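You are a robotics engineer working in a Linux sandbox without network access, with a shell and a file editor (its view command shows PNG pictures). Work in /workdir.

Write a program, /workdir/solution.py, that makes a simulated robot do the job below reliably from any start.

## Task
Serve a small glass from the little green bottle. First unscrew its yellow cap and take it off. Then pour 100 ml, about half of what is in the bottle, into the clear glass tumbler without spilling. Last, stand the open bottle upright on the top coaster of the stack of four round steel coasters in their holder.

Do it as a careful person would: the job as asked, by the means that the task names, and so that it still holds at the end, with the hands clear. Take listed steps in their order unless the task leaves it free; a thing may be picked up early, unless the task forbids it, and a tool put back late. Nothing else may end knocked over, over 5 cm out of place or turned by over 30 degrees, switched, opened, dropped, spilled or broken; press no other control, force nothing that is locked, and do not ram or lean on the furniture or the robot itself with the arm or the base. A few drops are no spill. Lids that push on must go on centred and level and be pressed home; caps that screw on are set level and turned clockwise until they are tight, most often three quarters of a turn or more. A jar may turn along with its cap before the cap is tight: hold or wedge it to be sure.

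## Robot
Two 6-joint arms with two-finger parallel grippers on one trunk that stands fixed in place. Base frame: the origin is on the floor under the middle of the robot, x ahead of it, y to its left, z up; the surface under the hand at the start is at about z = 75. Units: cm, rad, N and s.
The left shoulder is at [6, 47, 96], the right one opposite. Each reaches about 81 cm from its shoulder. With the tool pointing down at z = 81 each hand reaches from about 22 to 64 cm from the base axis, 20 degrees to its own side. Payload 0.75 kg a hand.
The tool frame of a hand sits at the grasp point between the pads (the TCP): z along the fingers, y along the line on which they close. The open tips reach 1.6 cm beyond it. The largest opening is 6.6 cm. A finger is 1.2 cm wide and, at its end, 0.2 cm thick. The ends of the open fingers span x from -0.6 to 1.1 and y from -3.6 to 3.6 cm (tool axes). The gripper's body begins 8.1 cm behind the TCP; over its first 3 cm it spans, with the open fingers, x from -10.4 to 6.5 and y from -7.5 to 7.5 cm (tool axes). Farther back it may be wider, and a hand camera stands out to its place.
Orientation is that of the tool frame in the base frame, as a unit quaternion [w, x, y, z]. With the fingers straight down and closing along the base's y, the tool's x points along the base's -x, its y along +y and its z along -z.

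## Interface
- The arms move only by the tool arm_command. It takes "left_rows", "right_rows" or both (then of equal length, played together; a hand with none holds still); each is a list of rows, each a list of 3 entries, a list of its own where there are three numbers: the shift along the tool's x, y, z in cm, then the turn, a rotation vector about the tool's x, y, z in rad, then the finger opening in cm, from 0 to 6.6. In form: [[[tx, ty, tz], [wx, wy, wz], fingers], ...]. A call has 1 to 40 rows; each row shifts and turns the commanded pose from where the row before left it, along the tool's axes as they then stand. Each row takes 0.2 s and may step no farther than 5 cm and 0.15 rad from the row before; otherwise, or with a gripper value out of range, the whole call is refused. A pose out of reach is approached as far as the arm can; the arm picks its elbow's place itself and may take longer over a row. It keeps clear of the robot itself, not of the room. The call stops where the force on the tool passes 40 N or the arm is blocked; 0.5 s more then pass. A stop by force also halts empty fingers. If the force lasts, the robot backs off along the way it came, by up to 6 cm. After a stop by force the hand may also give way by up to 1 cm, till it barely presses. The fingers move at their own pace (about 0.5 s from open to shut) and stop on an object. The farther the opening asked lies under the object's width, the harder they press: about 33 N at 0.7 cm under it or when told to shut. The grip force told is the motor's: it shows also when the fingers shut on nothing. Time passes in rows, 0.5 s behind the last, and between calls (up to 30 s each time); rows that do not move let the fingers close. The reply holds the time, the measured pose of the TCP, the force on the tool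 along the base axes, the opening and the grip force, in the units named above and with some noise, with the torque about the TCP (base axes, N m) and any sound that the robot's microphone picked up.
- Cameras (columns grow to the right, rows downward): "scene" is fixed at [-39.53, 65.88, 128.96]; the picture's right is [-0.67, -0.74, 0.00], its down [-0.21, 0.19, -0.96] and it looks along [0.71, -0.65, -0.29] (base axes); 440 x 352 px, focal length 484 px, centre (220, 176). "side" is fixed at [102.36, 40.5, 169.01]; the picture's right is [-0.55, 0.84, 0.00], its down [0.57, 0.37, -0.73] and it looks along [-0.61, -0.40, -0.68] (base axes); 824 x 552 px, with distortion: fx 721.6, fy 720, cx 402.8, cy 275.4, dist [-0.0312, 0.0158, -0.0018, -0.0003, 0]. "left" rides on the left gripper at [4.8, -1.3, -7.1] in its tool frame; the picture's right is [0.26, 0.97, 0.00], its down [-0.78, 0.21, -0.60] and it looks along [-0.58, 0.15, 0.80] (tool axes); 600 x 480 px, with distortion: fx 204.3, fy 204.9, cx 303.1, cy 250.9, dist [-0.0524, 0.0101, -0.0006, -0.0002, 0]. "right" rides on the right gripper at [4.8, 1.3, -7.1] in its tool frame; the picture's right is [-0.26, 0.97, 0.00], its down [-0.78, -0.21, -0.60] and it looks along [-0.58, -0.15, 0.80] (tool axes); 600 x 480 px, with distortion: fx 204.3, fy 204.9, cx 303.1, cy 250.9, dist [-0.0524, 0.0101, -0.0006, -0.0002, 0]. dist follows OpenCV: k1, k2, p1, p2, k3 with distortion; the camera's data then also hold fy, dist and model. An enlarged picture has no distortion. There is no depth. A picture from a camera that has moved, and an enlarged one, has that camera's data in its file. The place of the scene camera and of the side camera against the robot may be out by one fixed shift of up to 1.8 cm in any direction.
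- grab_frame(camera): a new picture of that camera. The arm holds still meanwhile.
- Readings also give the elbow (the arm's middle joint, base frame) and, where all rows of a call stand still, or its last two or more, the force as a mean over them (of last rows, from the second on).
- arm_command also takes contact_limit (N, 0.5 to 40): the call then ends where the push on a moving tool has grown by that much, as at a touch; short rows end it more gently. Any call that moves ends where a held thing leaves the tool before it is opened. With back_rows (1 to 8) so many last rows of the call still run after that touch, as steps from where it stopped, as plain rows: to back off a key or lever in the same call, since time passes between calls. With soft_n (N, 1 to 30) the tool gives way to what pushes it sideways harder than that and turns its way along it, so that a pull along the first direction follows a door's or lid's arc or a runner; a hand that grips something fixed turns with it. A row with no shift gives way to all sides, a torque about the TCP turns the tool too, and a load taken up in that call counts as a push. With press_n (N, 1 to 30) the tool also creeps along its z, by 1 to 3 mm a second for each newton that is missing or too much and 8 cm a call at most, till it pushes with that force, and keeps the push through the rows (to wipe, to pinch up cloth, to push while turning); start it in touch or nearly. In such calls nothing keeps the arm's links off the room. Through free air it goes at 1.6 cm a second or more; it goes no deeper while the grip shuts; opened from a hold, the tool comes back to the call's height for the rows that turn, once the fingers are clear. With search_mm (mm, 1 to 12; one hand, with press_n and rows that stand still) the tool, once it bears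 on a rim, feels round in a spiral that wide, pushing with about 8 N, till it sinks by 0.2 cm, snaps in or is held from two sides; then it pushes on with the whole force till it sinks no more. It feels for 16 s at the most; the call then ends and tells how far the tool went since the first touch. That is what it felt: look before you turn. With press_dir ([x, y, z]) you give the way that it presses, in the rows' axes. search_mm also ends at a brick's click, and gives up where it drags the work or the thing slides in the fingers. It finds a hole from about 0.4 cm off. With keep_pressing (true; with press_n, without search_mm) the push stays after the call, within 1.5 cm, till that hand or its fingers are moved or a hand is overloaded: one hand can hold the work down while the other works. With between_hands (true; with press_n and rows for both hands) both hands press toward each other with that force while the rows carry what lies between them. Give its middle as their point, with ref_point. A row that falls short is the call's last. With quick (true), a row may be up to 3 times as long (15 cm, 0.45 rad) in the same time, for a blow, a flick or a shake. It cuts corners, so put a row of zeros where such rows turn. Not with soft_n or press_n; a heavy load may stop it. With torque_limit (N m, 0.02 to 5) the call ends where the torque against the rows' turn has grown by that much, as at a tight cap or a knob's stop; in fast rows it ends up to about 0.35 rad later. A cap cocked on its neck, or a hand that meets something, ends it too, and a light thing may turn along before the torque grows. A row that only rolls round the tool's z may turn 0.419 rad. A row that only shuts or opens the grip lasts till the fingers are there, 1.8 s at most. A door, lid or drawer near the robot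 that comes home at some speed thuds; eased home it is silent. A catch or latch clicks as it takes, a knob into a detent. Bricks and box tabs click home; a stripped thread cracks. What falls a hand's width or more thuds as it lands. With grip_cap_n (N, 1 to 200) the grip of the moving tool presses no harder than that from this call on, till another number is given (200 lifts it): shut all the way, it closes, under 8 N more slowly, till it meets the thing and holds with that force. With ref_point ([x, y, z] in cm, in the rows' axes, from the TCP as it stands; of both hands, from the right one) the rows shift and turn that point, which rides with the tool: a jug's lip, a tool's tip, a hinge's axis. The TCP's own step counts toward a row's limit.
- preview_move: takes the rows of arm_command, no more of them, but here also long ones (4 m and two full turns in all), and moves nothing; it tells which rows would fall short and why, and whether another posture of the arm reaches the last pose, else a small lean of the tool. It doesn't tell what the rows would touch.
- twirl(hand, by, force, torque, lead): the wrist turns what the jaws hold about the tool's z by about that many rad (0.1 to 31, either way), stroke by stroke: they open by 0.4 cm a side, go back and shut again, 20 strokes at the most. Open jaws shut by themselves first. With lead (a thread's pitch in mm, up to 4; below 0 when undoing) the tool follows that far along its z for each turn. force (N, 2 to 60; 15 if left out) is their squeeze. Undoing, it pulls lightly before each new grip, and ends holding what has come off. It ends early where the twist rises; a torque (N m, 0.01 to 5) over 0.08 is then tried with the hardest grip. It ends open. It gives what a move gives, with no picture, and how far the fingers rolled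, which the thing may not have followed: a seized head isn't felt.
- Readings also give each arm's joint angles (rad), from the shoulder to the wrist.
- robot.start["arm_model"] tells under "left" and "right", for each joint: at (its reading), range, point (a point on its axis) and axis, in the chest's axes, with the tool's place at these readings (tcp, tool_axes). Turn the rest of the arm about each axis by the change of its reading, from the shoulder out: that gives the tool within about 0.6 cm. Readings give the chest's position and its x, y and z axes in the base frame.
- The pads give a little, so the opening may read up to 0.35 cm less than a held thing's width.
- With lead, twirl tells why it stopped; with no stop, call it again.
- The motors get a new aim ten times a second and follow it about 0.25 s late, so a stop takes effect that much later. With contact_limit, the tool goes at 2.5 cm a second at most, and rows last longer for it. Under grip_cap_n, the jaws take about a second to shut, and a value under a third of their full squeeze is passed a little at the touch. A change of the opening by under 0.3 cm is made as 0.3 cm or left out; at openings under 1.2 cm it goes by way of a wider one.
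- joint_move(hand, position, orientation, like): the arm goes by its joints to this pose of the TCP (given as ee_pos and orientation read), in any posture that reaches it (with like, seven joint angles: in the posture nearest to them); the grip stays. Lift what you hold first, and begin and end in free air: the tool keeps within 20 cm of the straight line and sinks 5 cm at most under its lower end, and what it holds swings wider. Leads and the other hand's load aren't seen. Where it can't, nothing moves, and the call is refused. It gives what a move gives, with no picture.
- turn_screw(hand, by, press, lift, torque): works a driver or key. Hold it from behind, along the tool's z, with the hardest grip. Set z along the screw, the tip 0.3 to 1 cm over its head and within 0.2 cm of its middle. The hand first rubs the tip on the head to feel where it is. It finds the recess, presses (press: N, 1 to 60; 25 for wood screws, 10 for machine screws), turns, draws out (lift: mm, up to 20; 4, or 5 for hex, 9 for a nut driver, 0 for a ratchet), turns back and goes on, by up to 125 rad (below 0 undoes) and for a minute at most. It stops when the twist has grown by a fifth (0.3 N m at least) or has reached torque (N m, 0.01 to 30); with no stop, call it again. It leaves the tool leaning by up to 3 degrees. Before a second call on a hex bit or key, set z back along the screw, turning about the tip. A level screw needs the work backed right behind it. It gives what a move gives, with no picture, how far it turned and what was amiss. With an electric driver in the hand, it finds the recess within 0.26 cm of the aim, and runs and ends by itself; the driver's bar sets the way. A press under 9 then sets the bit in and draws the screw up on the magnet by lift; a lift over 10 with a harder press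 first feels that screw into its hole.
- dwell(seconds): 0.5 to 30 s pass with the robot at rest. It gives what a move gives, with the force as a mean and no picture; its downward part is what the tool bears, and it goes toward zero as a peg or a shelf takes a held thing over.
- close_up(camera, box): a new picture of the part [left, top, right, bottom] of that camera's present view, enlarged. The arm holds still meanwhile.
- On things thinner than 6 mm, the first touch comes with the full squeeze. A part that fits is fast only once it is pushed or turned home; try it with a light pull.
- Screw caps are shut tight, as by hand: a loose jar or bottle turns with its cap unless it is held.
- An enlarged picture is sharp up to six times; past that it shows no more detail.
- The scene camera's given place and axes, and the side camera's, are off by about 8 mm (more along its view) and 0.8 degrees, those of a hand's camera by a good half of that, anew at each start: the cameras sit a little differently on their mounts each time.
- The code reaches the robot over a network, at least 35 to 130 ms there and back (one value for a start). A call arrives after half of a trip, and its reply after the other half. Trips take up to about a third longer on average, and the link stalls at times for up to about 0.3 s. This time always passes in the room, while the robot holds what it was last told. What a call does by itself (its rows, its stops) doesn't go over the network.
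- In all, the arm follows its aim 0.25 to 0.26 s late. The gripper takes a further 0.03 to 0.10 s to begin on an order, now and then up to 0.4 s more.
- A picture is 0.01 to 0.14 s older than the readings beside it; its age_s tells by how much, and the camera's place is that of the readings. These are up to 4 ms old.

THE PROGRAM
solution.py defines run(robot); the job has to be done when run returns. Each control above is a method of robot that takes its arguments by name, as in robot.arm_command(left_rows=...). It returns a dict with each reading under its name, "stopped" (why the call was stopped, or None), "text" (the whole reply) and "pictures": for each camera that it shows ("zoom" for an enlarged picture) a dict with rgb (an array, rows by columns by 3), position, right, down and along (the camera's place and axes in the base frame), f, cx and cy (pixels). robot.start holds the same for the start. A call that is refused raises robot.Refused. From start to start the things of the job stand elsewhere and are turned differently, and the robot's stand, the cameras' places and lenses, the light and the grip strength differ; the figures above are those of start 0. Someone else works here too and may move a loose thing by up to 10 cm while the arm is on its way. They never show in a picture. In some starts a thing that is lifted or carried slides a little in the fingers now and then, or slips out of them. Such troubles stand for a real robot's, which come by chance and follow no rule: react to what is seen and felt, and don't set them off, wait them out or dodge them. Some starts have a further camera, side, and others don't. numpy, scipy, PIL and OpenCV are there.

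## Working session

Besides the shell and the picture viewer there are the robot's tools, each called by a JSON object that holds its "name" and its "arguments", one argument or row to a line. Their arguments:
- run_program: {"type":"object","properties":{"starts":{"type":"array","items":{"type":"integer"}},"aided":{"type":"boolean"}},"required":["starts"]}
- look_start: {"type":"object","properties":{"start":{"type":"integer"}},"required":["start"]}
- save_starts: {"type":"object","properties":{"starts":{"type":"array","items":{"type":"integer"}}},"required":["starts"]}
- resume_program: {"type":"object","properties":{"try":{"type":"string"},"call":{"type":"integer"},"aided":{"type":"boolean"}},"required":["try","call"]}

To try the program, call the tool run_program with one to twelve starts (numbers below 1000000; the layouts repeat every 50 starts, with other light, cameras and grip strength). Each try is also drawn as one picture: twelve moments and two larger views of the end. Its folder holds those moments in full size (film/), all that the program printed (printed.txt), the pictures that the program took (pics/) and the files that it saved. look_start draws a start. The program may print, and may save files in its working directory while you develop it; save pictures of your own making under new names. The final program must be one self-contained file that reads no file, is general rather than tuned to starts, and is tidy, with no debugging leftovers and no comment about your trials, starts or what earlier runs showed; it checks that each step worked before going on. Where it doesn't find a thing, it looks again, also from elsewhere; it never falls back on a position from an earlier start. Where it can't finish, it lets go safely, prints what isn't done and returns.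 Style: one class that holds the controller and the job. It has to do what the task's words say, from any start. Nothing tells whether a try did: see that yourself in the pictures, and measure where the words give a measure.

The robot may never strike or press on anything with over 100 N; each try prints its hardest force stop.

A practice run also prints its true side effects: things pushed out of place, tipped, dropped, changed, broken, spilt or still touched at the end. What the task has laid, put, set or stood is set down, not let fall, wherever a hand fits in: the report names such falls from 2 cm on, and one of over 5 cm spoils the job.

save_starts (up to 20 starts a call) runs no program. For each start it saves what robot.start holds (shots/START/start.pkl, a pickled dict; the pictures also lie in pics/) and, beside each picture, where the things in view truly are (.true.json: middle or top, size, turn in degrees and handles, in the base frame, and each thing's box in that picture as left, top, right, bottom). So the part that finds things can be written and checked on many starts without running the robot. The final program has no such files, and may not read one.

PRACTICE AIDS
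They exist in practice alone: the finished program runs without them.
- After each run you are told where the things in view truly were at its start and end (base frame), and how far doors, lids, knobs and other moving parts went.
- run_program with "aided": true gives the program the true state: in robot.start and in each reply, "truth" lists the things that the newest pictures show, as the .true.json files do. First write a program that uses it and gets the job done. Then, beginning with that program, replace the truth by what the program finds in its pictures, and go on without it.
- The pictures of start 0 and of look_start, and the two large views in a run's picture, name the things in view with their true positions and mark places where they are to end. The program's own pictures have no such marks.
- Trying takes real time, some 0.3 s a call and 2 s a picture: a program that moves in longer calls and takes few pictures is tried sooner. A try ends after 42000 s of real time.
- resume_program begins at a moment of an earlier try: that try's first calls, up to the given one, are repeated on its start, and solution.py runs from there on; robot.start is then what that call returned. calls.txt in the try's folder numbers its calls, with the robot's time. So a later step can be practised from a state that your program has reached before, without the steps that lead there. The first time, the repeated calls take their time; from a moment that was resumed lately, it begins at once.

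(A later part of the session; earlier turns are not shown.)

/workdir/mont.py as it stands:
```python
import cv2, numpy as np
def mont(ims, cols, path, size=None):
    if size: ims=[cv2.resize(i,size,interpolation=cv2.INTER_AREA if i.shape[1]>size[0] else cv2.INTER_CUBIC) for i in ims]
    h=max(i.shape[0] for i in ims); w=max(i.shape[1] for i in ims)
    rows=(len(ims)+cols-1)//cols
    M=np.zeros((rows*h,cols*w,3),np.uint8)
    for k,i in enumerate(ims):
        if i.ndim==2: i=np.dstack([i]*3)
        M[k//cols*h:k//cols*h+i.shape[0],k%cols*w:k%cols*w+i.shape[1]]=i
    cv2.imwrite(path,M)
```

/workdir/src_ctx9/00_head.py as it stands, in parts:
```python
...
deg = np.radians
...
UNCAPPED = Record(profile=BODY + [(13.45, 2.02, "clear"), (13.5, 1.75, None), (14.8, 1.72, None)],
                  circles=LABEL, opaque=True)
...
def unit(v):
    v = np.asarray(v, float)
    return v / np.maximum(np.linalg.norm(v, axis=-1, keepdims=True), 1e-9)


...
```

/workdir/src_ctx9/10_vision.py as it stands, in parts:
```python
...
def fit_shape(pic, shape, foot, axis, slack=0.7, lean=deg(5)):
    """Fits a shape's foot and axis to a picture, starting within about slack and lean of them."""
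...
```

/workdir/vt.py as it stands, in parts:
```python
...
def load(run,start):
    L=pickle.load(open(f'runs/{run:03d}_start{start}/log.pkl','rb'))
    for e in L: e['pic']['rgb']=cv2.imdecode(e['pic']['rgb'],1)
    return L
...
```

View /workdir/runs/029_start200/film.png

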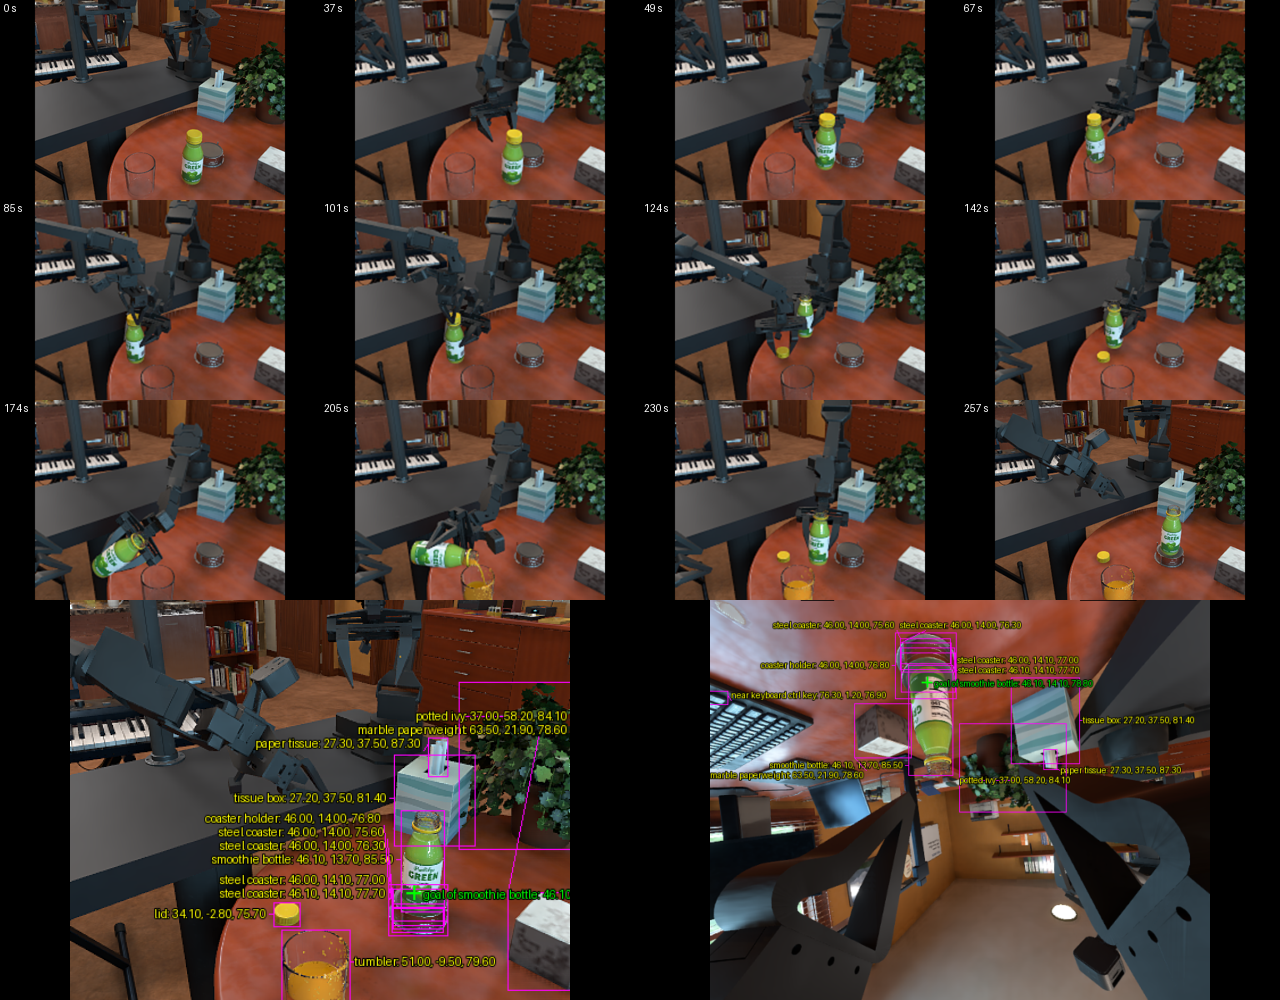

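```bash
cd /workdir && python3 - <<'E'
import pickle, numpy as np
np.set_printoptions(suppress=True, precision=1)
L=pickle.load(open('runs/029_start200/log.pkl','rb'))
for i,e in enumerate(L[20:32],20):
    t=e['truth']; print(i,e['t'],e['tag'],'tumbler',t['tumbler']['centre'],'bottle',t['smoothie bottle']['centre'],'L',e['pose']['left'][0],'R',e['pose']['right'][0])
E
grep -n -A34 "PUT_CAP_DOWN" runs/029_start819/notes.txt | cut -c1-250
```

```text
20 40.9 bottle tumbler [44.4, -10.3, 79.6] bottle [49.3, 3.4, 82.4] L [47.5  6.  81. ] R [ 27.9 -19.3 108. ]
21 40.9 bottle tumbler [44.4, -10.3, 79.6] bottle [49.3, 3.4, 82.4] L [47.5  6.  81. ] R [ 27.9 -19.3 108. ]
22 46.9 grip tumbler [44.4, -10.3, 79.6] bottle [49.4, 3.5, 86.4] L [50.2  4.7 83.5] R [ 27.9 -19.3 108.1]
23 48.8 grip tumbler [44.4, -10.3, 79.6] bottle [47.2, 2.5, 86.6] L [48.1  3.7 83.8] R [ 27.9 -19.3 108.1]
24 51.7 grip tumbler [44.4, -10.3, 79.6] bottle [47.0, 2.3, 84.1] L [48.   3.6 81.2] R [ 27.9 -19.3 108.1]
25 56.4 grip tumbler [44.4, -10.3, 79.6] bottle [32.5, -4.3, 83.4] L [33.9 -3.3 80.7] R [ 27.9 -19.3 108.1]
26 66.8 bottle tumbler [44.4, -10.3, 79.6] bottle [32.6, -4.5, 82.4] L [32.4 -0.3 83.6] R [ 27.9 -19.3 108.2]
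27 66.8 bottle tumbler [44.4, -10.3, 79.6] bottle [32.6, -4.5, 82.4] L [32.4 -0.3 83.6] R [ 27.9 -19.3 108.2]
28 69.3 bottle tumbler [44.4, -10.3, 79.6] bottle [32.6, -4.5, 82.4] L [33.4 -0.9 82.7] R [ 27.9 -19.3 108.2]
29 69.3 bottle tumbler [44.4, -10.3, 79.6] bottle [32.6, -4.5, 82.4] L [33.4 -0.9 82.7] R [ 27.9 -19.3 108.2]
30 79.9 bottle tumbler [51.0, -9.5, 79.6] bottle [32.7, -4.6, 82.4] L [34.3 -3.6 82.1] R [34.2 -3.3 96.5]
31 79.9 bottle tumbler [51.0, -9.5, 79.6] bottle [32.7, -4.6, 82.4] L [34.3 -3.6 82.1] R [34.2 -3.3 96.5]
47:[121.2 w300 p36] PUT_CAP_DOWN  L [32.23  3.8  82.63] [ 0.74  2.   -0.01 -0.75 -0.02] helper [38.34 -6.52 96.62] B[31.2, 3.6, 85.2] tilt 2
48-[126.0 w311 p37]  grip h5.24 [-0.9  -0.01 -0.43]  5.13
49-[128.1 w316 p38]  grip h5.26 [-0.9  -0.01 -0.43]  5.13
50-[128.1 w316 p38] CARRY  L [36.84  0.93 81.24] [ 0.85  1.79  0.02 -0.62 -0.05] helper [ 27.97 -19.05 108.4 ] B[35.8, 0.6, 83.8] tilt 1
51-[133.3 w325 p38]  lower left [36.84  0.93 81.24] [36.96  0.6  79.82] [-5.1, 5.8, 0.7]
52-[133.3 w325 p38] STAND_AT  L [36.96  0.6  79.82] [ 0.91  1.77  0.03 -0.67 -0.05] helper [ 27.94 -19.07 108.39] B[35.9, 0.3, 82.4] tilt 1
53-[135.5 w338 p38]  fingers left 6.6 6.61 at [36.95  0.6  79.82] moved [-0.01  0.    0.  ] B[35.8, 0.2, 82.4] tilt 0 lid [38.0, -5.6, 75.7]
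54-[141.2 w377 p38] LET_GO  L [ 28.24  19.05 108.19] [-0.2   1.85  0.25  0.87 -0.4 ] helper [ 27.92 -19.09 108.42] B[35.8, 0.3, 82.4] tilt 0
55-[143.0 w381 p39]  see r bottle q0.61 e[-0.   -0.54 -0.85] a3.7
56-[143.0 w383 p40]  see r bottle q0.61 e[ 0.27 -0.14 -0.6 ] a4.6
57-[143.0 w385 p41]  see r tumbler q0.53 e[ 0.38  0.62 -0.47] a3.9
58-[143.0 w387 p42]  see r tumbler q0.53 e[ 0.42  0.6  -0.43] a3.9
59-[148.9 w397 p43]  see r bottle q0.66 e[ 0.41 -0.48 -1.26] a4.1 0.65 0.38
60-[148.9 w399 p44]  see r bottle q0.66 e[ 0.4  -0.48 -1.25] a4.1 0.44 0.40
61-[151.0 w403 p45]  see r bottle q0.64 e[ 0.57 -0.41 -1.25] a3.9 0.44 0.38
62-[151.0 w405 p46]  see r bottle q0.64 e[ 0.56 -0.42 -1.24] a4.0 0.45 0.44
63-[154.4 w412 p47]  see r bottle q0.58 e[ 0.62 -0.42 -1.19] a3.8
64-[154.4 w414 p48]  see r bottle q0.58 e[ 0.61 -0.44 -1.19] a3.9
65-[158.7 w422 p48]  fingers right 4.0 5.13 at [36.67  0.14 79.02] moved [-0.04  0.07 -0.1 ] B[35.9, 0.3, 82.4] tilt 0 lid [38.0, -5.6, 75.7]
66-[158.7 w422 p48] TAKE_BOTTLE  R [36.67  0.14 79.02] [ 0.92  1.73  0.07 -0.62 -0.1 ] helper [ 28.22  19.08 108.64] B[35.9, 0.3, 82.4] tilt 0
67-[163.5 w431 p49]  see l tumbler q0.57 e[0.24 0.35 0.68] a1.8 0.54 0.53
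68-[163.5 w433 p50]  see l tumbler q0.58 e[0.23 0.39 0.66] a1.8 0.57
69-[163.5 w433 p50] WATCH  R [36.69  0.19 79.02] [ 0.92  1.73  0.07 -0.62 -0.1 ] helper [54.01 18.15 95.34] B[35.9, 0.3, 82.4] tilt 0
70-[166.2 w439 p51]  grip h5.18 [-0.9   0.   -0.43]  5.13
71-[169.9 w475 p52]  grip h5.18 [-0.9   0.   -0.43] NOFIT 4.81
72-[173.4 w517 p52] STOP arm_command stopped in row 9 (right hand): the held thing left the tool; the commanded pose is now the measured one ['t: 173.4', "right joints allow a turn about the tool's z of: [2.269, -3.84]", 'stopped in row 9 (right hand
73-[173.4 w517 p52] Traceback (most recent call last):
74-  File "solution.py", line 871, in carry
75-    self.go(hand, *stretch[1:], pace=1.7)
76-    ~~~~~~~^^^^^^^^^^^^^^^^^^^^^^^^^^^^^^
77-  File "solution.py", line 522, in go
78-    self.check_hold()
79-    ~~~~~~~~~~~~~~~^^
80-  File "solution.py", line 561, in check_hold
81-    raise RuntimeError("the bottle has slipped out of the fingers")
```

View /workdir/runs/029_start819/film.png

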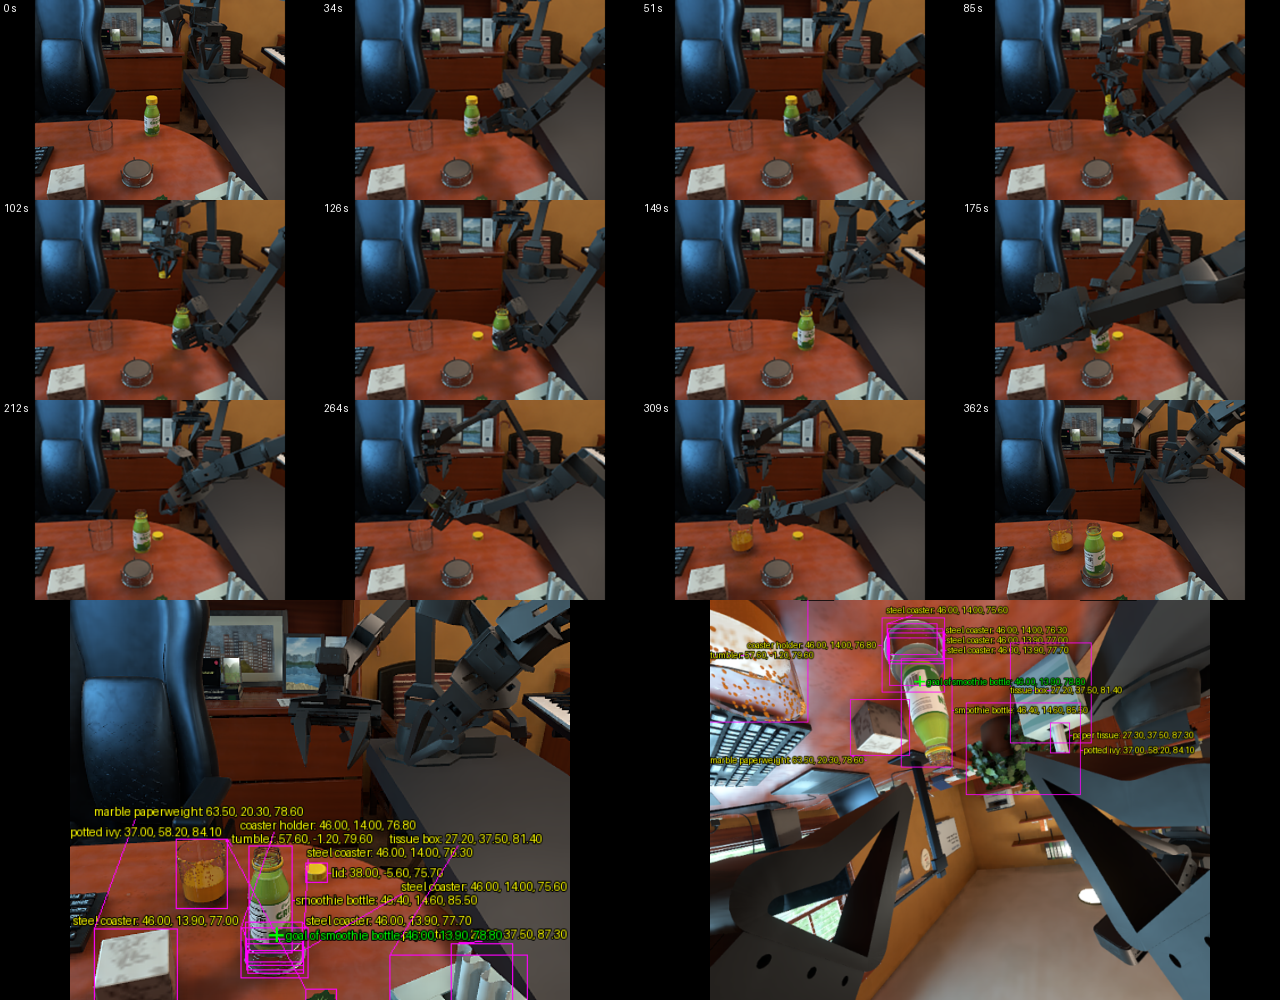

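```bash
cd /workdir && cat pics.py; python3 - <<'E'
import pickle, numpy as np
np.set_printoptions(suppress=True, precision=1)
L=pickle.load(open('runs/029_start819/log.pkl','rb'))
for i,e in enumerate(L[48:56],48):
    t=e['truth']; print(i,e['t'],e['tag'],'bottle',t['smoothie bottle']['centre'],t['smoothie bottle']['tilt'],'R',e['pose']['right'][0])
E
sed -n 82,112p runs/029_start819/notes.txt | cut -c1-220; python3 pics.py "29 819 [50,51]" 2 1; grep -h NOFIT runs/02[3-9]*/notes.txt | head; echo; grep -h " grip h" runs/02[3-9]*/notes.txt | awk '{print $NF}' | sort | uniq -c
```

```text
from vt import *
ims=[]
for spec in sys.argv[1].split(';'):
    run,st,idx=spec.split(' ',2); L=load(int(run),int(st))
    for j in eval(idx):
        if j>=len(L): continue
        e=L[j]; im=image(e['pic'])
        if len(sys.argv)>4:
            for n,f in e.get('fits',[]): draw(e['pic'],SH[n],f,im)
        ims.append(label(im,f"s{st} {j} {e['hand'][0]} {e['tag']} t{e['t']}",float(sys.argv[3]) if len(sys.argv)>3 else 0.66))
mont(ims,int(sys.argv[2]) if len(sys.argv)>2 else 4,'v/h.png')
48 163.5 tumbler bottle [35.9, 0.3, 82.4] 0 R [36.7  0.2 79. ]
49 163.5 tumbler bottle [35.9, 0.3, 82.4] 0 R [36.7  0.2 79. ]
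50 166.2 grip bottle [36.0, 0.3, 86.5] 1 R [36.7  0.2 83.1]
51 169.9 grip bottle [43.6, 1.1, 82.5] 4 R [45.   1.8 84.5]
52 191.2 survey bottle [44.1, 0.9, 82.4] 0 R [ 27.6 -19.3 108.3]
53 191.2 survey bottle [44.1, 0.9, 82.4] 0 R [ 27.6 -19.3 108.3]
54 191.2 survey bottle [44.1, 0.9, 82.4] 0 R [ 27.6 -19.3 108.3]
55 191.2 survey bottle [44.1, 0.9, 82.4] 0 R [ 27.6 -19.3 108.3]
RuntimeError: the bottle has slipped out of the fingers

[173.4 w517 p52] RECOVER the bottle has slipped out of the fingers
[174.5 w539 p52]  fingers left 6.6 6.61 at [54.01 18.19 94.98] moved [-0.01 -0.01 -0.01] B[44.8, 1.4, 82.6] tilt 7 lid [38.0, -5.6, 75.7]
[181.5 w552 p52] LET_GO  R [48.19  5.32 84.68] [ 1.02  1.2  -0.97 -0.3   0.75] helper [ 27.98  19.35 108.79] B[44.8, 1.4, 82.6] tilt 7
[182.9 w554 p52]  fingers right 6.6 6.55 at [48.24  5.31 84.71] moved [ 0.05 -0.01  0.03] B[44.6, 1.5, 82.6] tilt 6 lid [38.0, -5.6, 75.7]
[190.4 w611 p52] LET_GO  R [ 27.67 -19.24 108.3 ] [-0.27  1.92 -0.04  0.75  0.07] helper [ 27.89  19.43 108.73] B[44.1, 0.9, 82.4] tilt 0
[191.2 w625 p57]  see l tumbler q0.59 e[-0.21  0.55 -0.35] a1.0 0.58 0.57 0.56
[191.2 w628 p57]  see l coasters q0.82 e[-0.54  0.75 -1.11] a0.5 0.81
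[191.2 w631 p57]  see l bottle q0.70 e[ 0.13  0.57 -0.43] a1.6 0.69 0.69 0.67
[201.3 w657 p62]  see r tumbler q0.47 e[-0.52  0.55  0.04] a4.0 0.47 0.43
[201.3 w660 p62]  see r coasters q0.54 e[-0.45  0.36 -0.88] a3.5 0.53 0.39
[201.3 w663 p62]  see r bottle q0.63 e[-0.38  0.38 -0.5 ] a4.3 0.61 0.61 0.54
[201.3 w663 p62] survey tumbler [-0.36  0.55] coasters [-0.49  0.55] bottle [-0.13  0.47]
[212.3 w683 p63]  see l bottle q0.65 e[ 0.42  0.61 -0.5 ] a1.2
[212.3 w685 p64]  see l bottle q0.65 e[ 0.42  0.63 -0.48] a1.2
[212.3 w688 p65]  see l tumbler q0.48 e[ 0.25  0.78 -0.4 ] a0.7
[212.3 w690 p66]  see l tumbler q0.49 e[ 0.28  0.76 -0.32] a0.8
[218.8 w701 p67]  see l bottle q0.77 e[ 0.64  0.95 -0.69] a0.8 0.77
[218.8 w703 p68]  see l bottle q0.77 e[ 0.68  0.98 -0.67] a0.8 0.77 0.66
[221.7 w710 p69]  see l bottle q0.71 e[ 0.76  0.82 -0.6 ] a0.7 0.47 0.42
[221.7 w712 p70]  see l bottle q0.69 e[ 0.77  0.82 -0.61] a0.7 0.47 0.41
[223.6 w717 p71]  see l bottle q0.69 e[ 0.76  0.74 -0.54] a0.4 0.43 0.41
[223.6 w719 p72]  see l bottle q0.67 e[ 0.76  0.74 -0.54] a0.4 0.39 0.38
[227.3 w735 p72]  fingers left 4.0 5.16 at [45.14  1.4  79.68] moved [-0.01 -0.07 -0.09] B[44.2, 1.0, 82.4] tilt 0 lid [38.0, -5.6, 75.7]
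[227.3 w735 p72] TAKE_BOTTLE  L [45.14  1.4  79.68] [ 0.98  1.57 -0.2  -0.55  0.12] helper [ 27.94 -18.64 108.26] B[44.2, 1.0, 82.4] tilt 0
[231.7 w745 p73]  see r tumbler q0.45 e[-0.82  0.5   0.5 ] a2.9
[231.7 w746 p74]  see r tumbler q0.46 e[-0.81  0.5   0.51] a2.9
[231.7 w746 p74] WATCH  L [45.18  1.36 79.68] [ 0.98  1.57 -0.2  -0.55  0.12] helper [ 53.74 -19.55  95.2 ] B[44.2, 1.0, 82.4] tilt 0
[234.2 w753 p75]  grip h5.21 [-0.9   0.   -0.43]  5.13
[236.2 w759 p76]  grip h5.21 [-0.9   0.   -0.43]  5.13
[169.9 w475 p52]  grip h5.18 [-0.9   0.   -0.43] NOFIT 4.81

      1 4.81
      1 4.84
      1 4.86
      6 4.88
      5 4.9
      2 4.91
      1 4.92
      1 4.93
      7 4.96
      2 4.98
     34 4.99
     29 5.0
     30 5.01
     50 5.02
     66 5.03
    104 5.04
     43 5.05
     32 5.06
    111 5.07
    103 5.08
      7 5.09
     77 5.1
     15 5.11
    146 5.12
     10 5.13
     60 5.14
     64 5.15
     62 5.16
    250 5.17
     80 5.18
    150 5.19
      8 5.2
     57 5.21
     40 5.22
      2 5.23
      1 5.24
      1 5.26
      1 5.27
```

View /workdir/v/h.png

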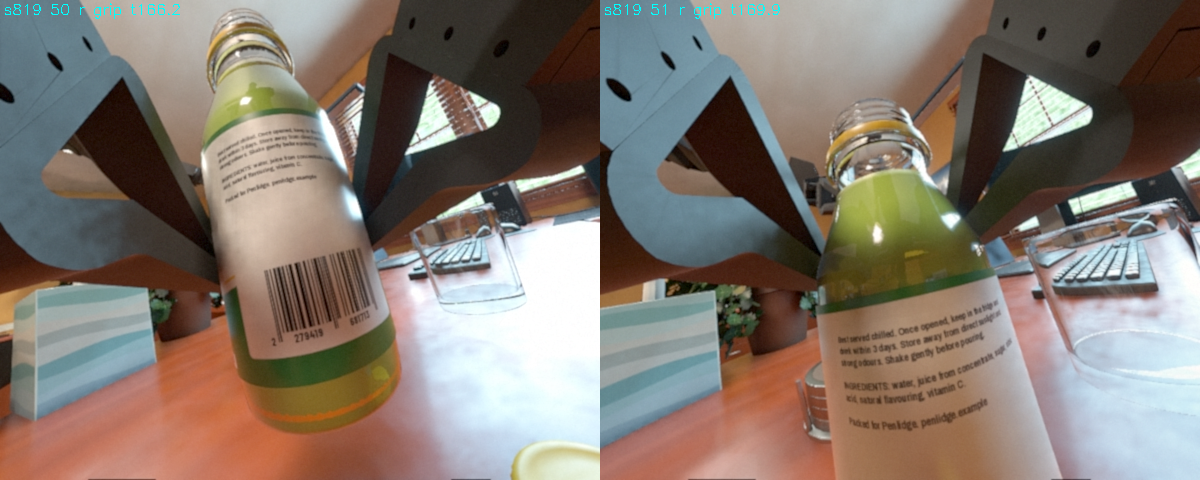

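```bash
cd /workdir && cat vt.py | head -40; cat /tmp/ed.py; cat > t_slide.py <<'E'
from vt import *
L=load(29,819)
for j in (50,51):
    e=L[j]; pic=e['pic']; p,R=e['pose']['right']
    pic=dict(pic)
    for tip in (0,):
        axis=R@unit([-0.9,0,-0.43])
        out=[]
        for h in 5.2+0.5*np.arange(-3,16):
            f=fit_shape(pic,UNCAPPED,p-h*axis,axis,0.4,deg(4))
            out.append(f'{h:.1f}:{f.quality:.2f}/{(p-f.foot)@f.axis:.1f}')
        print(j,' '.join(out))
E
python3 t_slide.py
```

```text
import pickle, glob, time, sys, numpy as np, cv2
from mont import mont
for f in sorted(glob.glob('src/[01]*.py')): exec(open(f).read())
np.set_printoptions(suppress=True,linewidth=200,precision=2)
def load(run,start):
    L=pickle.load(open(f'runs/{run:03d}_start{start}/log.pkl','rb'))
    for e in L: e['pic']['rgb']=cv2.imdecode(e['pic']['rgb'],1)
    return L
def starts(run): return sorted(int(d.split('start')[1]) for d in glob.glob(f'runs/{run:03d}_start*') if glob.glob(d+'/log.pkl'))
def image(pic): return (255*(pic['rgb'][:,:,::-1]/255)**0.75).astype(np.uint8).copy()
def draw(pic,shape,fit,im=None,col=(255,255,0)):
    if im is None: im=image(pic)
    P,N,S=outline(shape,fit.foot,fit.axis,pic['position'])
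    for u,v in project(pic,P):
        if 1<=u<im.shape[1]-2 and 1<=v<im.shape[0]-2: cv2.circle(im,(int(round(u)),int(round(v))),1,col,-1)
    return im
def label(im,t,s=0.66,flip=True):
    im=cv2.resize(im[::-1,::-1] if flip else im,None,fx=s,fy=s,interpolation=cv2.INTER_AREA); cv2.putText(im,t,(3,14),0,0.5,(255,255,0),1); return im
TN={'bottle':'smoothie bottle','coasters':'coaster holder','tumbler':'tumbler'}
SH={'bottle':CAPPED,'coasters':COASTERS,'tumbler':TUMBLER}
def true(e,n): t=e['truth'][TN.get(n,n)]; return np.r_[t['centre'][:2],t['foot_top_z'][0]]
import re
def sub(f, pairs):
    s=open(f).read()
    for a,b in pairs:
        assert s.count(a)==1, (f, a, s.count(a))
        s=s.replace(a,b)
    open(f,'w').write(s)
def method(f, name, new):
    s=open(f).read()
    m=re.search(r'    def %s\(.*?(?=\n    def |\n    # ---- |\Z)'%name, s, re.S); assert m, name
    open(f,'w').write(s[:m.start()]+new.strip('\n')+'\n'*bool(new.strip())+s[m.end()+(not new.strip()):])
50 3.7:0.41/4.1 4.2:0.51/4.9 4.7:0.64/5.2 5.2:0.64/5.2 5.7:0.64/5.2 6.2:0.42/6.0 6.7:0.42/6.2 7.2:0.36/6.6 7.7:0.37/7.1 8.2:0.33/8.0 8.7:0.29/8.5 9.2:0.31/9.0 9.7:0.26/9.4 10.2:0.21/10.3 10.7:0.27/10.6 11.2:0.28/11.3 11.7:0.26/11.5 12.2:0.27/12.2 12.7:0.21/12.6
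51 3.7:0.22/3.4 4.2:0.21/4.5 4.7:0.26/4.9 5.2:0.26/5.5 5.7:0.24/5.6 6.2:0.23/5.9 6.7:0.22/6.5 7.2:0.22/6.9 7.7:0.28/7.4 8.2:0.25/8.4 8.7:0.22/8.7 9.2:0.25/9.5 9.7:0.35/10.5 10.2:0.37/10.6 10.7:0.35/10.5 11.2:0.30/11.4 11.7:0.30/11.3 12.2:0.28/11.7 12.7:0.22/13.0
```

```bash
cd /workdir && python3 - <<'E'
import glob,re,collections
C=collections.Counter()
for f in sorted(glob.glob('runs/02[3-9]*/notes.txt')):
    w0=None
    for l in open(f):
        m=re.search(r'fingers \w+ 4.0 (\S+)',l)
        if m: w0=float(m[1])
        m=re.search(r' grip h(\S+) .* (\S+)$',l)
        if m:
            d=round(w0-float(m[2]),2); C[round(d*20)/20]+=1
            if d>0.12 or float(m[1])>6.9: print(f[5:18],l.strip()[:90],d)
print(sorted(C.items()))
E
```

```text
023_start15/n [216.3 w1225 p110]  grip h5.45 [-0.91  0.01 -0.42]  4.99 0.16
023_start15/n [223.0 w1241 p111]  grip h5.33 [-0.92  0.02 -0.4 ]  4.93 0.22
023_start7/no [92.3 w293 p25]  grip h5.61 [-0.89  0.02 -0.45]  5.04 0.16
023_start7/no [111.7 w346 p27]  grip h5.61 [-0.89  0.02 -0.45]  5.04 0.16
023_start7/no [113.3 w352 p28]  grip h5.64 [-0.9   0.02 -0.45]  5.04 0.16
023_start7/no [117.2 w363 p29]  grip h5.63 [-0.9   0.02 -0.44]  5.04 0.16
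023_start7/no [118.8 w368 p30]  grip h5.60 [-0.9   0.02 -0.45]  5.04 0.16
023_start7/no [121.6 w376 p31]  grip h5.60 [-0.9   0.02 -0.44]  5.04 0.16
023_start7/no [125.1 w385 p32]  grip h5.66 [-0.9   0.02 -0.44]  5.04 0.16
023_start7/no [128.5 w396 p35]  grip h5.63 [-0.9   0.02 -0.43]  5.04 0.16
023_start7/no [130.8 w404 p38]  grip h5.62 [-0.9   0.01 -0.44]  5.04 0.16
023_start7/no [134.8 w417 p42]  grip h5.60 [-0.9   0.01 -0.44]  5.04 0.16
023_start7/no [136.5 w422 p44]  grip h5.61 [-0.9   0.01 -0.44]  5.04 0.16
023_start7/no [138.3 w427 p46]  grip h5.60 [-0.9   0.01 -0.44]  5.04 0.16
023_start7/no [140.0 w433 p48]  grip h5.60 [-0.9   0.01 -0.43]  5.04 0.16
023_start7/no [141.8 w438 p50]  grip h5.63 [-0.91  0.02 -0.42]  5.04 0.16
023_start7/no [143.5 w444 p52]  grip h5.61 [-0.91  0.02 -0.42]  5.04 0.16
023_start7/no [145.2 w456 p54]  grip h5.59 [-0.9   0.02 -0.43]  5.04 0.16
023_start7/no [147.0 w487 p56]  grip h5.62 [-0.9   0.02 -0.43]  5.04 0.16
023_start7/no [148.8 w507 p58]  grip h5.62 [-0.9   0.02 -0.44]  5.04 0.16
023_start7/no [150.5 w536 p60]  grip h5.61 [-0.9   0.02 -0.43]  5.04 0.16
023_start7/no [152.2 w562 p62]  grip h5.60 [-0.91  0.02 -0.42]  5.04 0.16
023_start7/no [154.0 w585 p64]  grip h5.63 [-0.91  0.02 -0.42]  5.04 0.16
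023_start7/no [155.9 w616 p66]  grip h5.59 [-0.91  0.02 -0.42]  5.04 0.16
023_start7/no [157.7 w651 p68]  grip h5.59 [-0.9   0.02 -0.43]  5.04 0.16
023_start7/no [159.4 w689 p70]  grip h5.61 [-0.9   0.02 -0.43]  5.04 0.16
023_start7/no [161.1 w730 p72]  grip h5.61 [-0.9   0.01 -0.43]  5.04 0.16
023_start7/no [163.0 w777 p74]  grip h5.58 [-0.9   0.01 -0.44]  5.04 0.16
023_start7/no [165.1 w839 p78]  grip h5.60 [-0.9   0.01 -0.44]  5.04 0.16
023_start7/no [167.1 w895 p82]  grip h5.58 [-0.9   0.01 -0.43]  5.04 0.16
023_start7/no [169.1 w948 p86]  grip h5.58 [-0.91  0.01 -0.42]  5.04 0.16
023_start7/no [171.0 w1000 p90]  grip h5.60 [-0.9   0.01 -0.43]  5.04 0.16
023_start7/no [172.9 w1056 p94]  grip h5.58 [-0.9   0.01 -0.43]  5.04 0.16
023_start7/no [186.4 w1205 p101]  grip h5.64 [-0.9   0.01 -0.44]  5.04 0.16
023_start7/no [194.1 w1222 p102]  grip h5.72 [-0.89  0.01 -0.45]  5.04 0.16
023_start7/no [195.6 w1226 p103]  grip h5.64 [-0.89  0.01 -0.45]  5.04 0.16
024_start12/n [42.8 w113 p18]  grip h7.99 [-0.91 -0.01 -0.42]  4.91 0.18
024_start12/n [48.9 w126 p19]  grip h8.85 [-0.89 -0.01 -0.45]  4.91 0.18
024_start12/n [50.5 w130 p20]  grip h10.59 [-0.89 -0.03 -0.45]  5.08 0.01
024_start12/n [104.6 w220 p42]  grip h5.52 [-0.91  0.01 -0.43]  5.04 0.14
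024_start19/n [193.1 w480 p62]  grip h7.23 [-0.9   0.02 -0.44]  5.0 0.1
025_start16/n [50.8 w126 p23]  grip h7.37 [-0.9   0.06 -0.43]  5.26 -0.17
026_start27/n [94.7 w240 p24]  grip h8.40 [-0.94  0.01 -0.35]  4.92 0.28
026_start27/n [111.7 w289 p27]  grip h8.00 [-0.91 -0.03 -0.42]  4.96 0.18
026_start29/n [43.3 w129 p18]  grip h8.29 [-0.91 -0.01 -0.41]  5.09 0.1
026_start3/no [109.0 w269 p32]  grip h8.33 [-0.92  0.01 -0.39]  5.21 0.08
027_start68/n [133.9 w286 p38]  grip h8.23 [-0.9  -0.04 -0.43]  5.24 -0.03
027_start78/n [117.7 w309 p36]  grip h6.45 [-0.91 -0.01 -0.41]  4.9 0.13
027_start78/n [121.1 w318 p37]  grip h6.98 [-0.91 -0.02 -0.41]  4.9 0.13
027_start78/n [147.3 w376 p39]  grip h6.76 [-0.92 -0.05 -0.39]  4.88 0.15
027_start78/n [149.9 w382 p40]  grip h6.76 [-0.92 -0.04 -0.38]  4.88 0.15
027_start78/n [151.9 w387 p41]  grip h6.62 [-0.94 -0.07 -0.34]  4.88 0.15
027_start78/n [154.3 w392 p42]  grip h6.78 [-0.92 -0.02 -0.4 ]  4.88 0.15
027_start78/n [160.6 w408 p45]  grip h6.96 [-0.9  -0.01 -0.43]  4.88 0.15
027_start78/n [181.9 w464 p48]  grip h6.66 [-0.9   0.   -0.45]  4.88 0.15
027_start78/n [186.2 w476 p49]  grip h6.88 [-0.89 -0.02 -0.45]  4.86 0.17
027_start78/n [240.7 w639 p71]  grip h10.31 [-0.93  0.01 -0.36]  4.84 0.24
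029_start303/ [106.4 w294 p38]  grip h5.60 [-0.92  0.02 -0.4 ]  5.01 0.16
029_start303/ [132.0 w346 p41]  grip h5.57 [-0.92  0.02 -0.39]  5.01 0.16
029_start303/ [134.8 w353 p42]  grip h5.54 [-0.92  0.02 -0.39]  5.01 0.16
029_start303/ [137.1 w358 p43]  grip h5.56 [-0.92  0.02 -0.39]  5.01 0.16
029_start303/ [138.6 w363 p44]  grip h5.55 [-0.92  0.02 -0.39]  5.01 0.16
029_start303/ [141.2 w369 p45]  grip h5.57 [-0.92  0.02 -0.39]  5.01 0.16
029_start303/ [144.3 w379 p48]  grip h5.74 [-0.92 -0.   -0.4 ]  4.99 0.18
029_start303/ [146.8 w387 p51]  grip h5.72 [-0.92 -0.   -0.4 ]  4.99 0.18
029_start303/ [150.8 w397 p55]  grip h5.78 [-0.92 -0.01 -0.39]  4.99 0.18
029_start303/ [152.5 w403 p57]  grip h5.77 [-0.92 -0.01 -0.38]  4.99 0.18
029_start303/ [154.2 w408 p59]  grip h5.79 [-0.92 -0.01 -0.38]  4.99 0.18
029_start303/ [156.0 w414 p61]  grip h5.81 [-0.92 -0.01 -0.38]  4.99 0.18
029_start303/ [157.7 w419 p63]  grip h5.80 [-0.92 -0.01 -0.38]  4.99 0.18
029_start303/ [159.7 w431 p65]  grip h5.79 [-0.93 -0.01 -0.37]  4.99 0.18
029_start303/ [161.4 w454 p67]  grip h5.81 [-0.92 -0.01 -0.38]  4.99 0.18
029_start303/ [163.2 w493 p69]  grip h5.70 [-0.93 -0.01 -0.38]  4.99 0.18
029_start303/ [164.9 w536 p71]  grip h5.74 [-0.93 -0.01 -0.38]  4.99 0.18
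029_start303/ [166.7 w613 p73]  grip h5.75 [-0.92 -0.   -0.39]  4.99 0.18
029_start303/ [168.3 w683 p75]  grip h5.73 [-0.93  0.   -0.38]  4.99 0.18
029_start303/ [170.1 w762 p77]  grip h5.72 [-0.92 -0.   -0.4 ]  4.99 0.18
029_start303/ [172.0 w848 p79]  grip h5.71 [-0.92 -0.   -0.4 ]  4.99 0.18
029_start303/ [173.8 w949 p81]  grip h5.73 [-0.92 -0.   -0.4 ]  4.99 0.18
029_start303/ [175.5 w1059 p83]  grip h5.75 [-0.92 -0.   -0.39]  4.99 0.18
029_start303/ [177.2 w1187 p85]  grip h5.73 [-0.92 -0.   -0.39]  4.99 0.18
029_start303/ [179.0 w1310 p89]  grip h5.71 [-0.92 -0.   -0.39]  4.99 0.18
029_start303/ [180.9 w1451 p93]  grip h5.72 [-0.92 -0.   -0.39]  4.99 0.18
029_start303/ [182.8 w1603 p97]  grip h5.71 [-0.92 -0.   -0.39]  4.99 0.18
029_start303/ [184.5 w1747 p101]  grip h5.71 [-0.92  0.   -0.39]  4.99 0.18
029_start303/ [186.5 w1875 p105]  grip h5.70 [-0.92 -0.   -0.39]  4.99 0.18
029_start303/ [188.3 w2000 p109]  grip h5.72 [-0.92  0.   -0.39]  4.99 0.18
029_start303/ [190.2 w2116 p113]  grip h5.71 [-0.92  0.   -0.39]  4.99 0.18
029_start303/ [192.1 w2214 p117]  grip h5.92 [-0.95 -0.01 -0.32]  4.99 0.18
029_start303/ [209.8 w2396 p124]  grip h5.87 [-0.95 -0.02 -0.32]  4.99 0.18
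029_start303/ [211.4 w2401 p125]  grip h5.90 [-0.95 -0.01 -0.32]  4.99 0.18
029_start303/ [214.0 w2409 p126]  grip h5.89 [-0.95 -0.02 -0.32]  4.99 0.18
029_start303/ [217.8 w2419 p127]  grip h5.87 [-0.95 -0.02 -0.32]  4.99 0.18
029_start819/ [169.9 w475 p52]  grip h5.18 [-0.9   0.   -0.43] NOFIT 4.81 0.32
[(-0.15, 1), (-0.05, 1), (0.0, 1199), (0.05, 159), (0.1, 212), (0.15, 51), (0.2, 34), (0.25, 1), (0.3, 2)]
```

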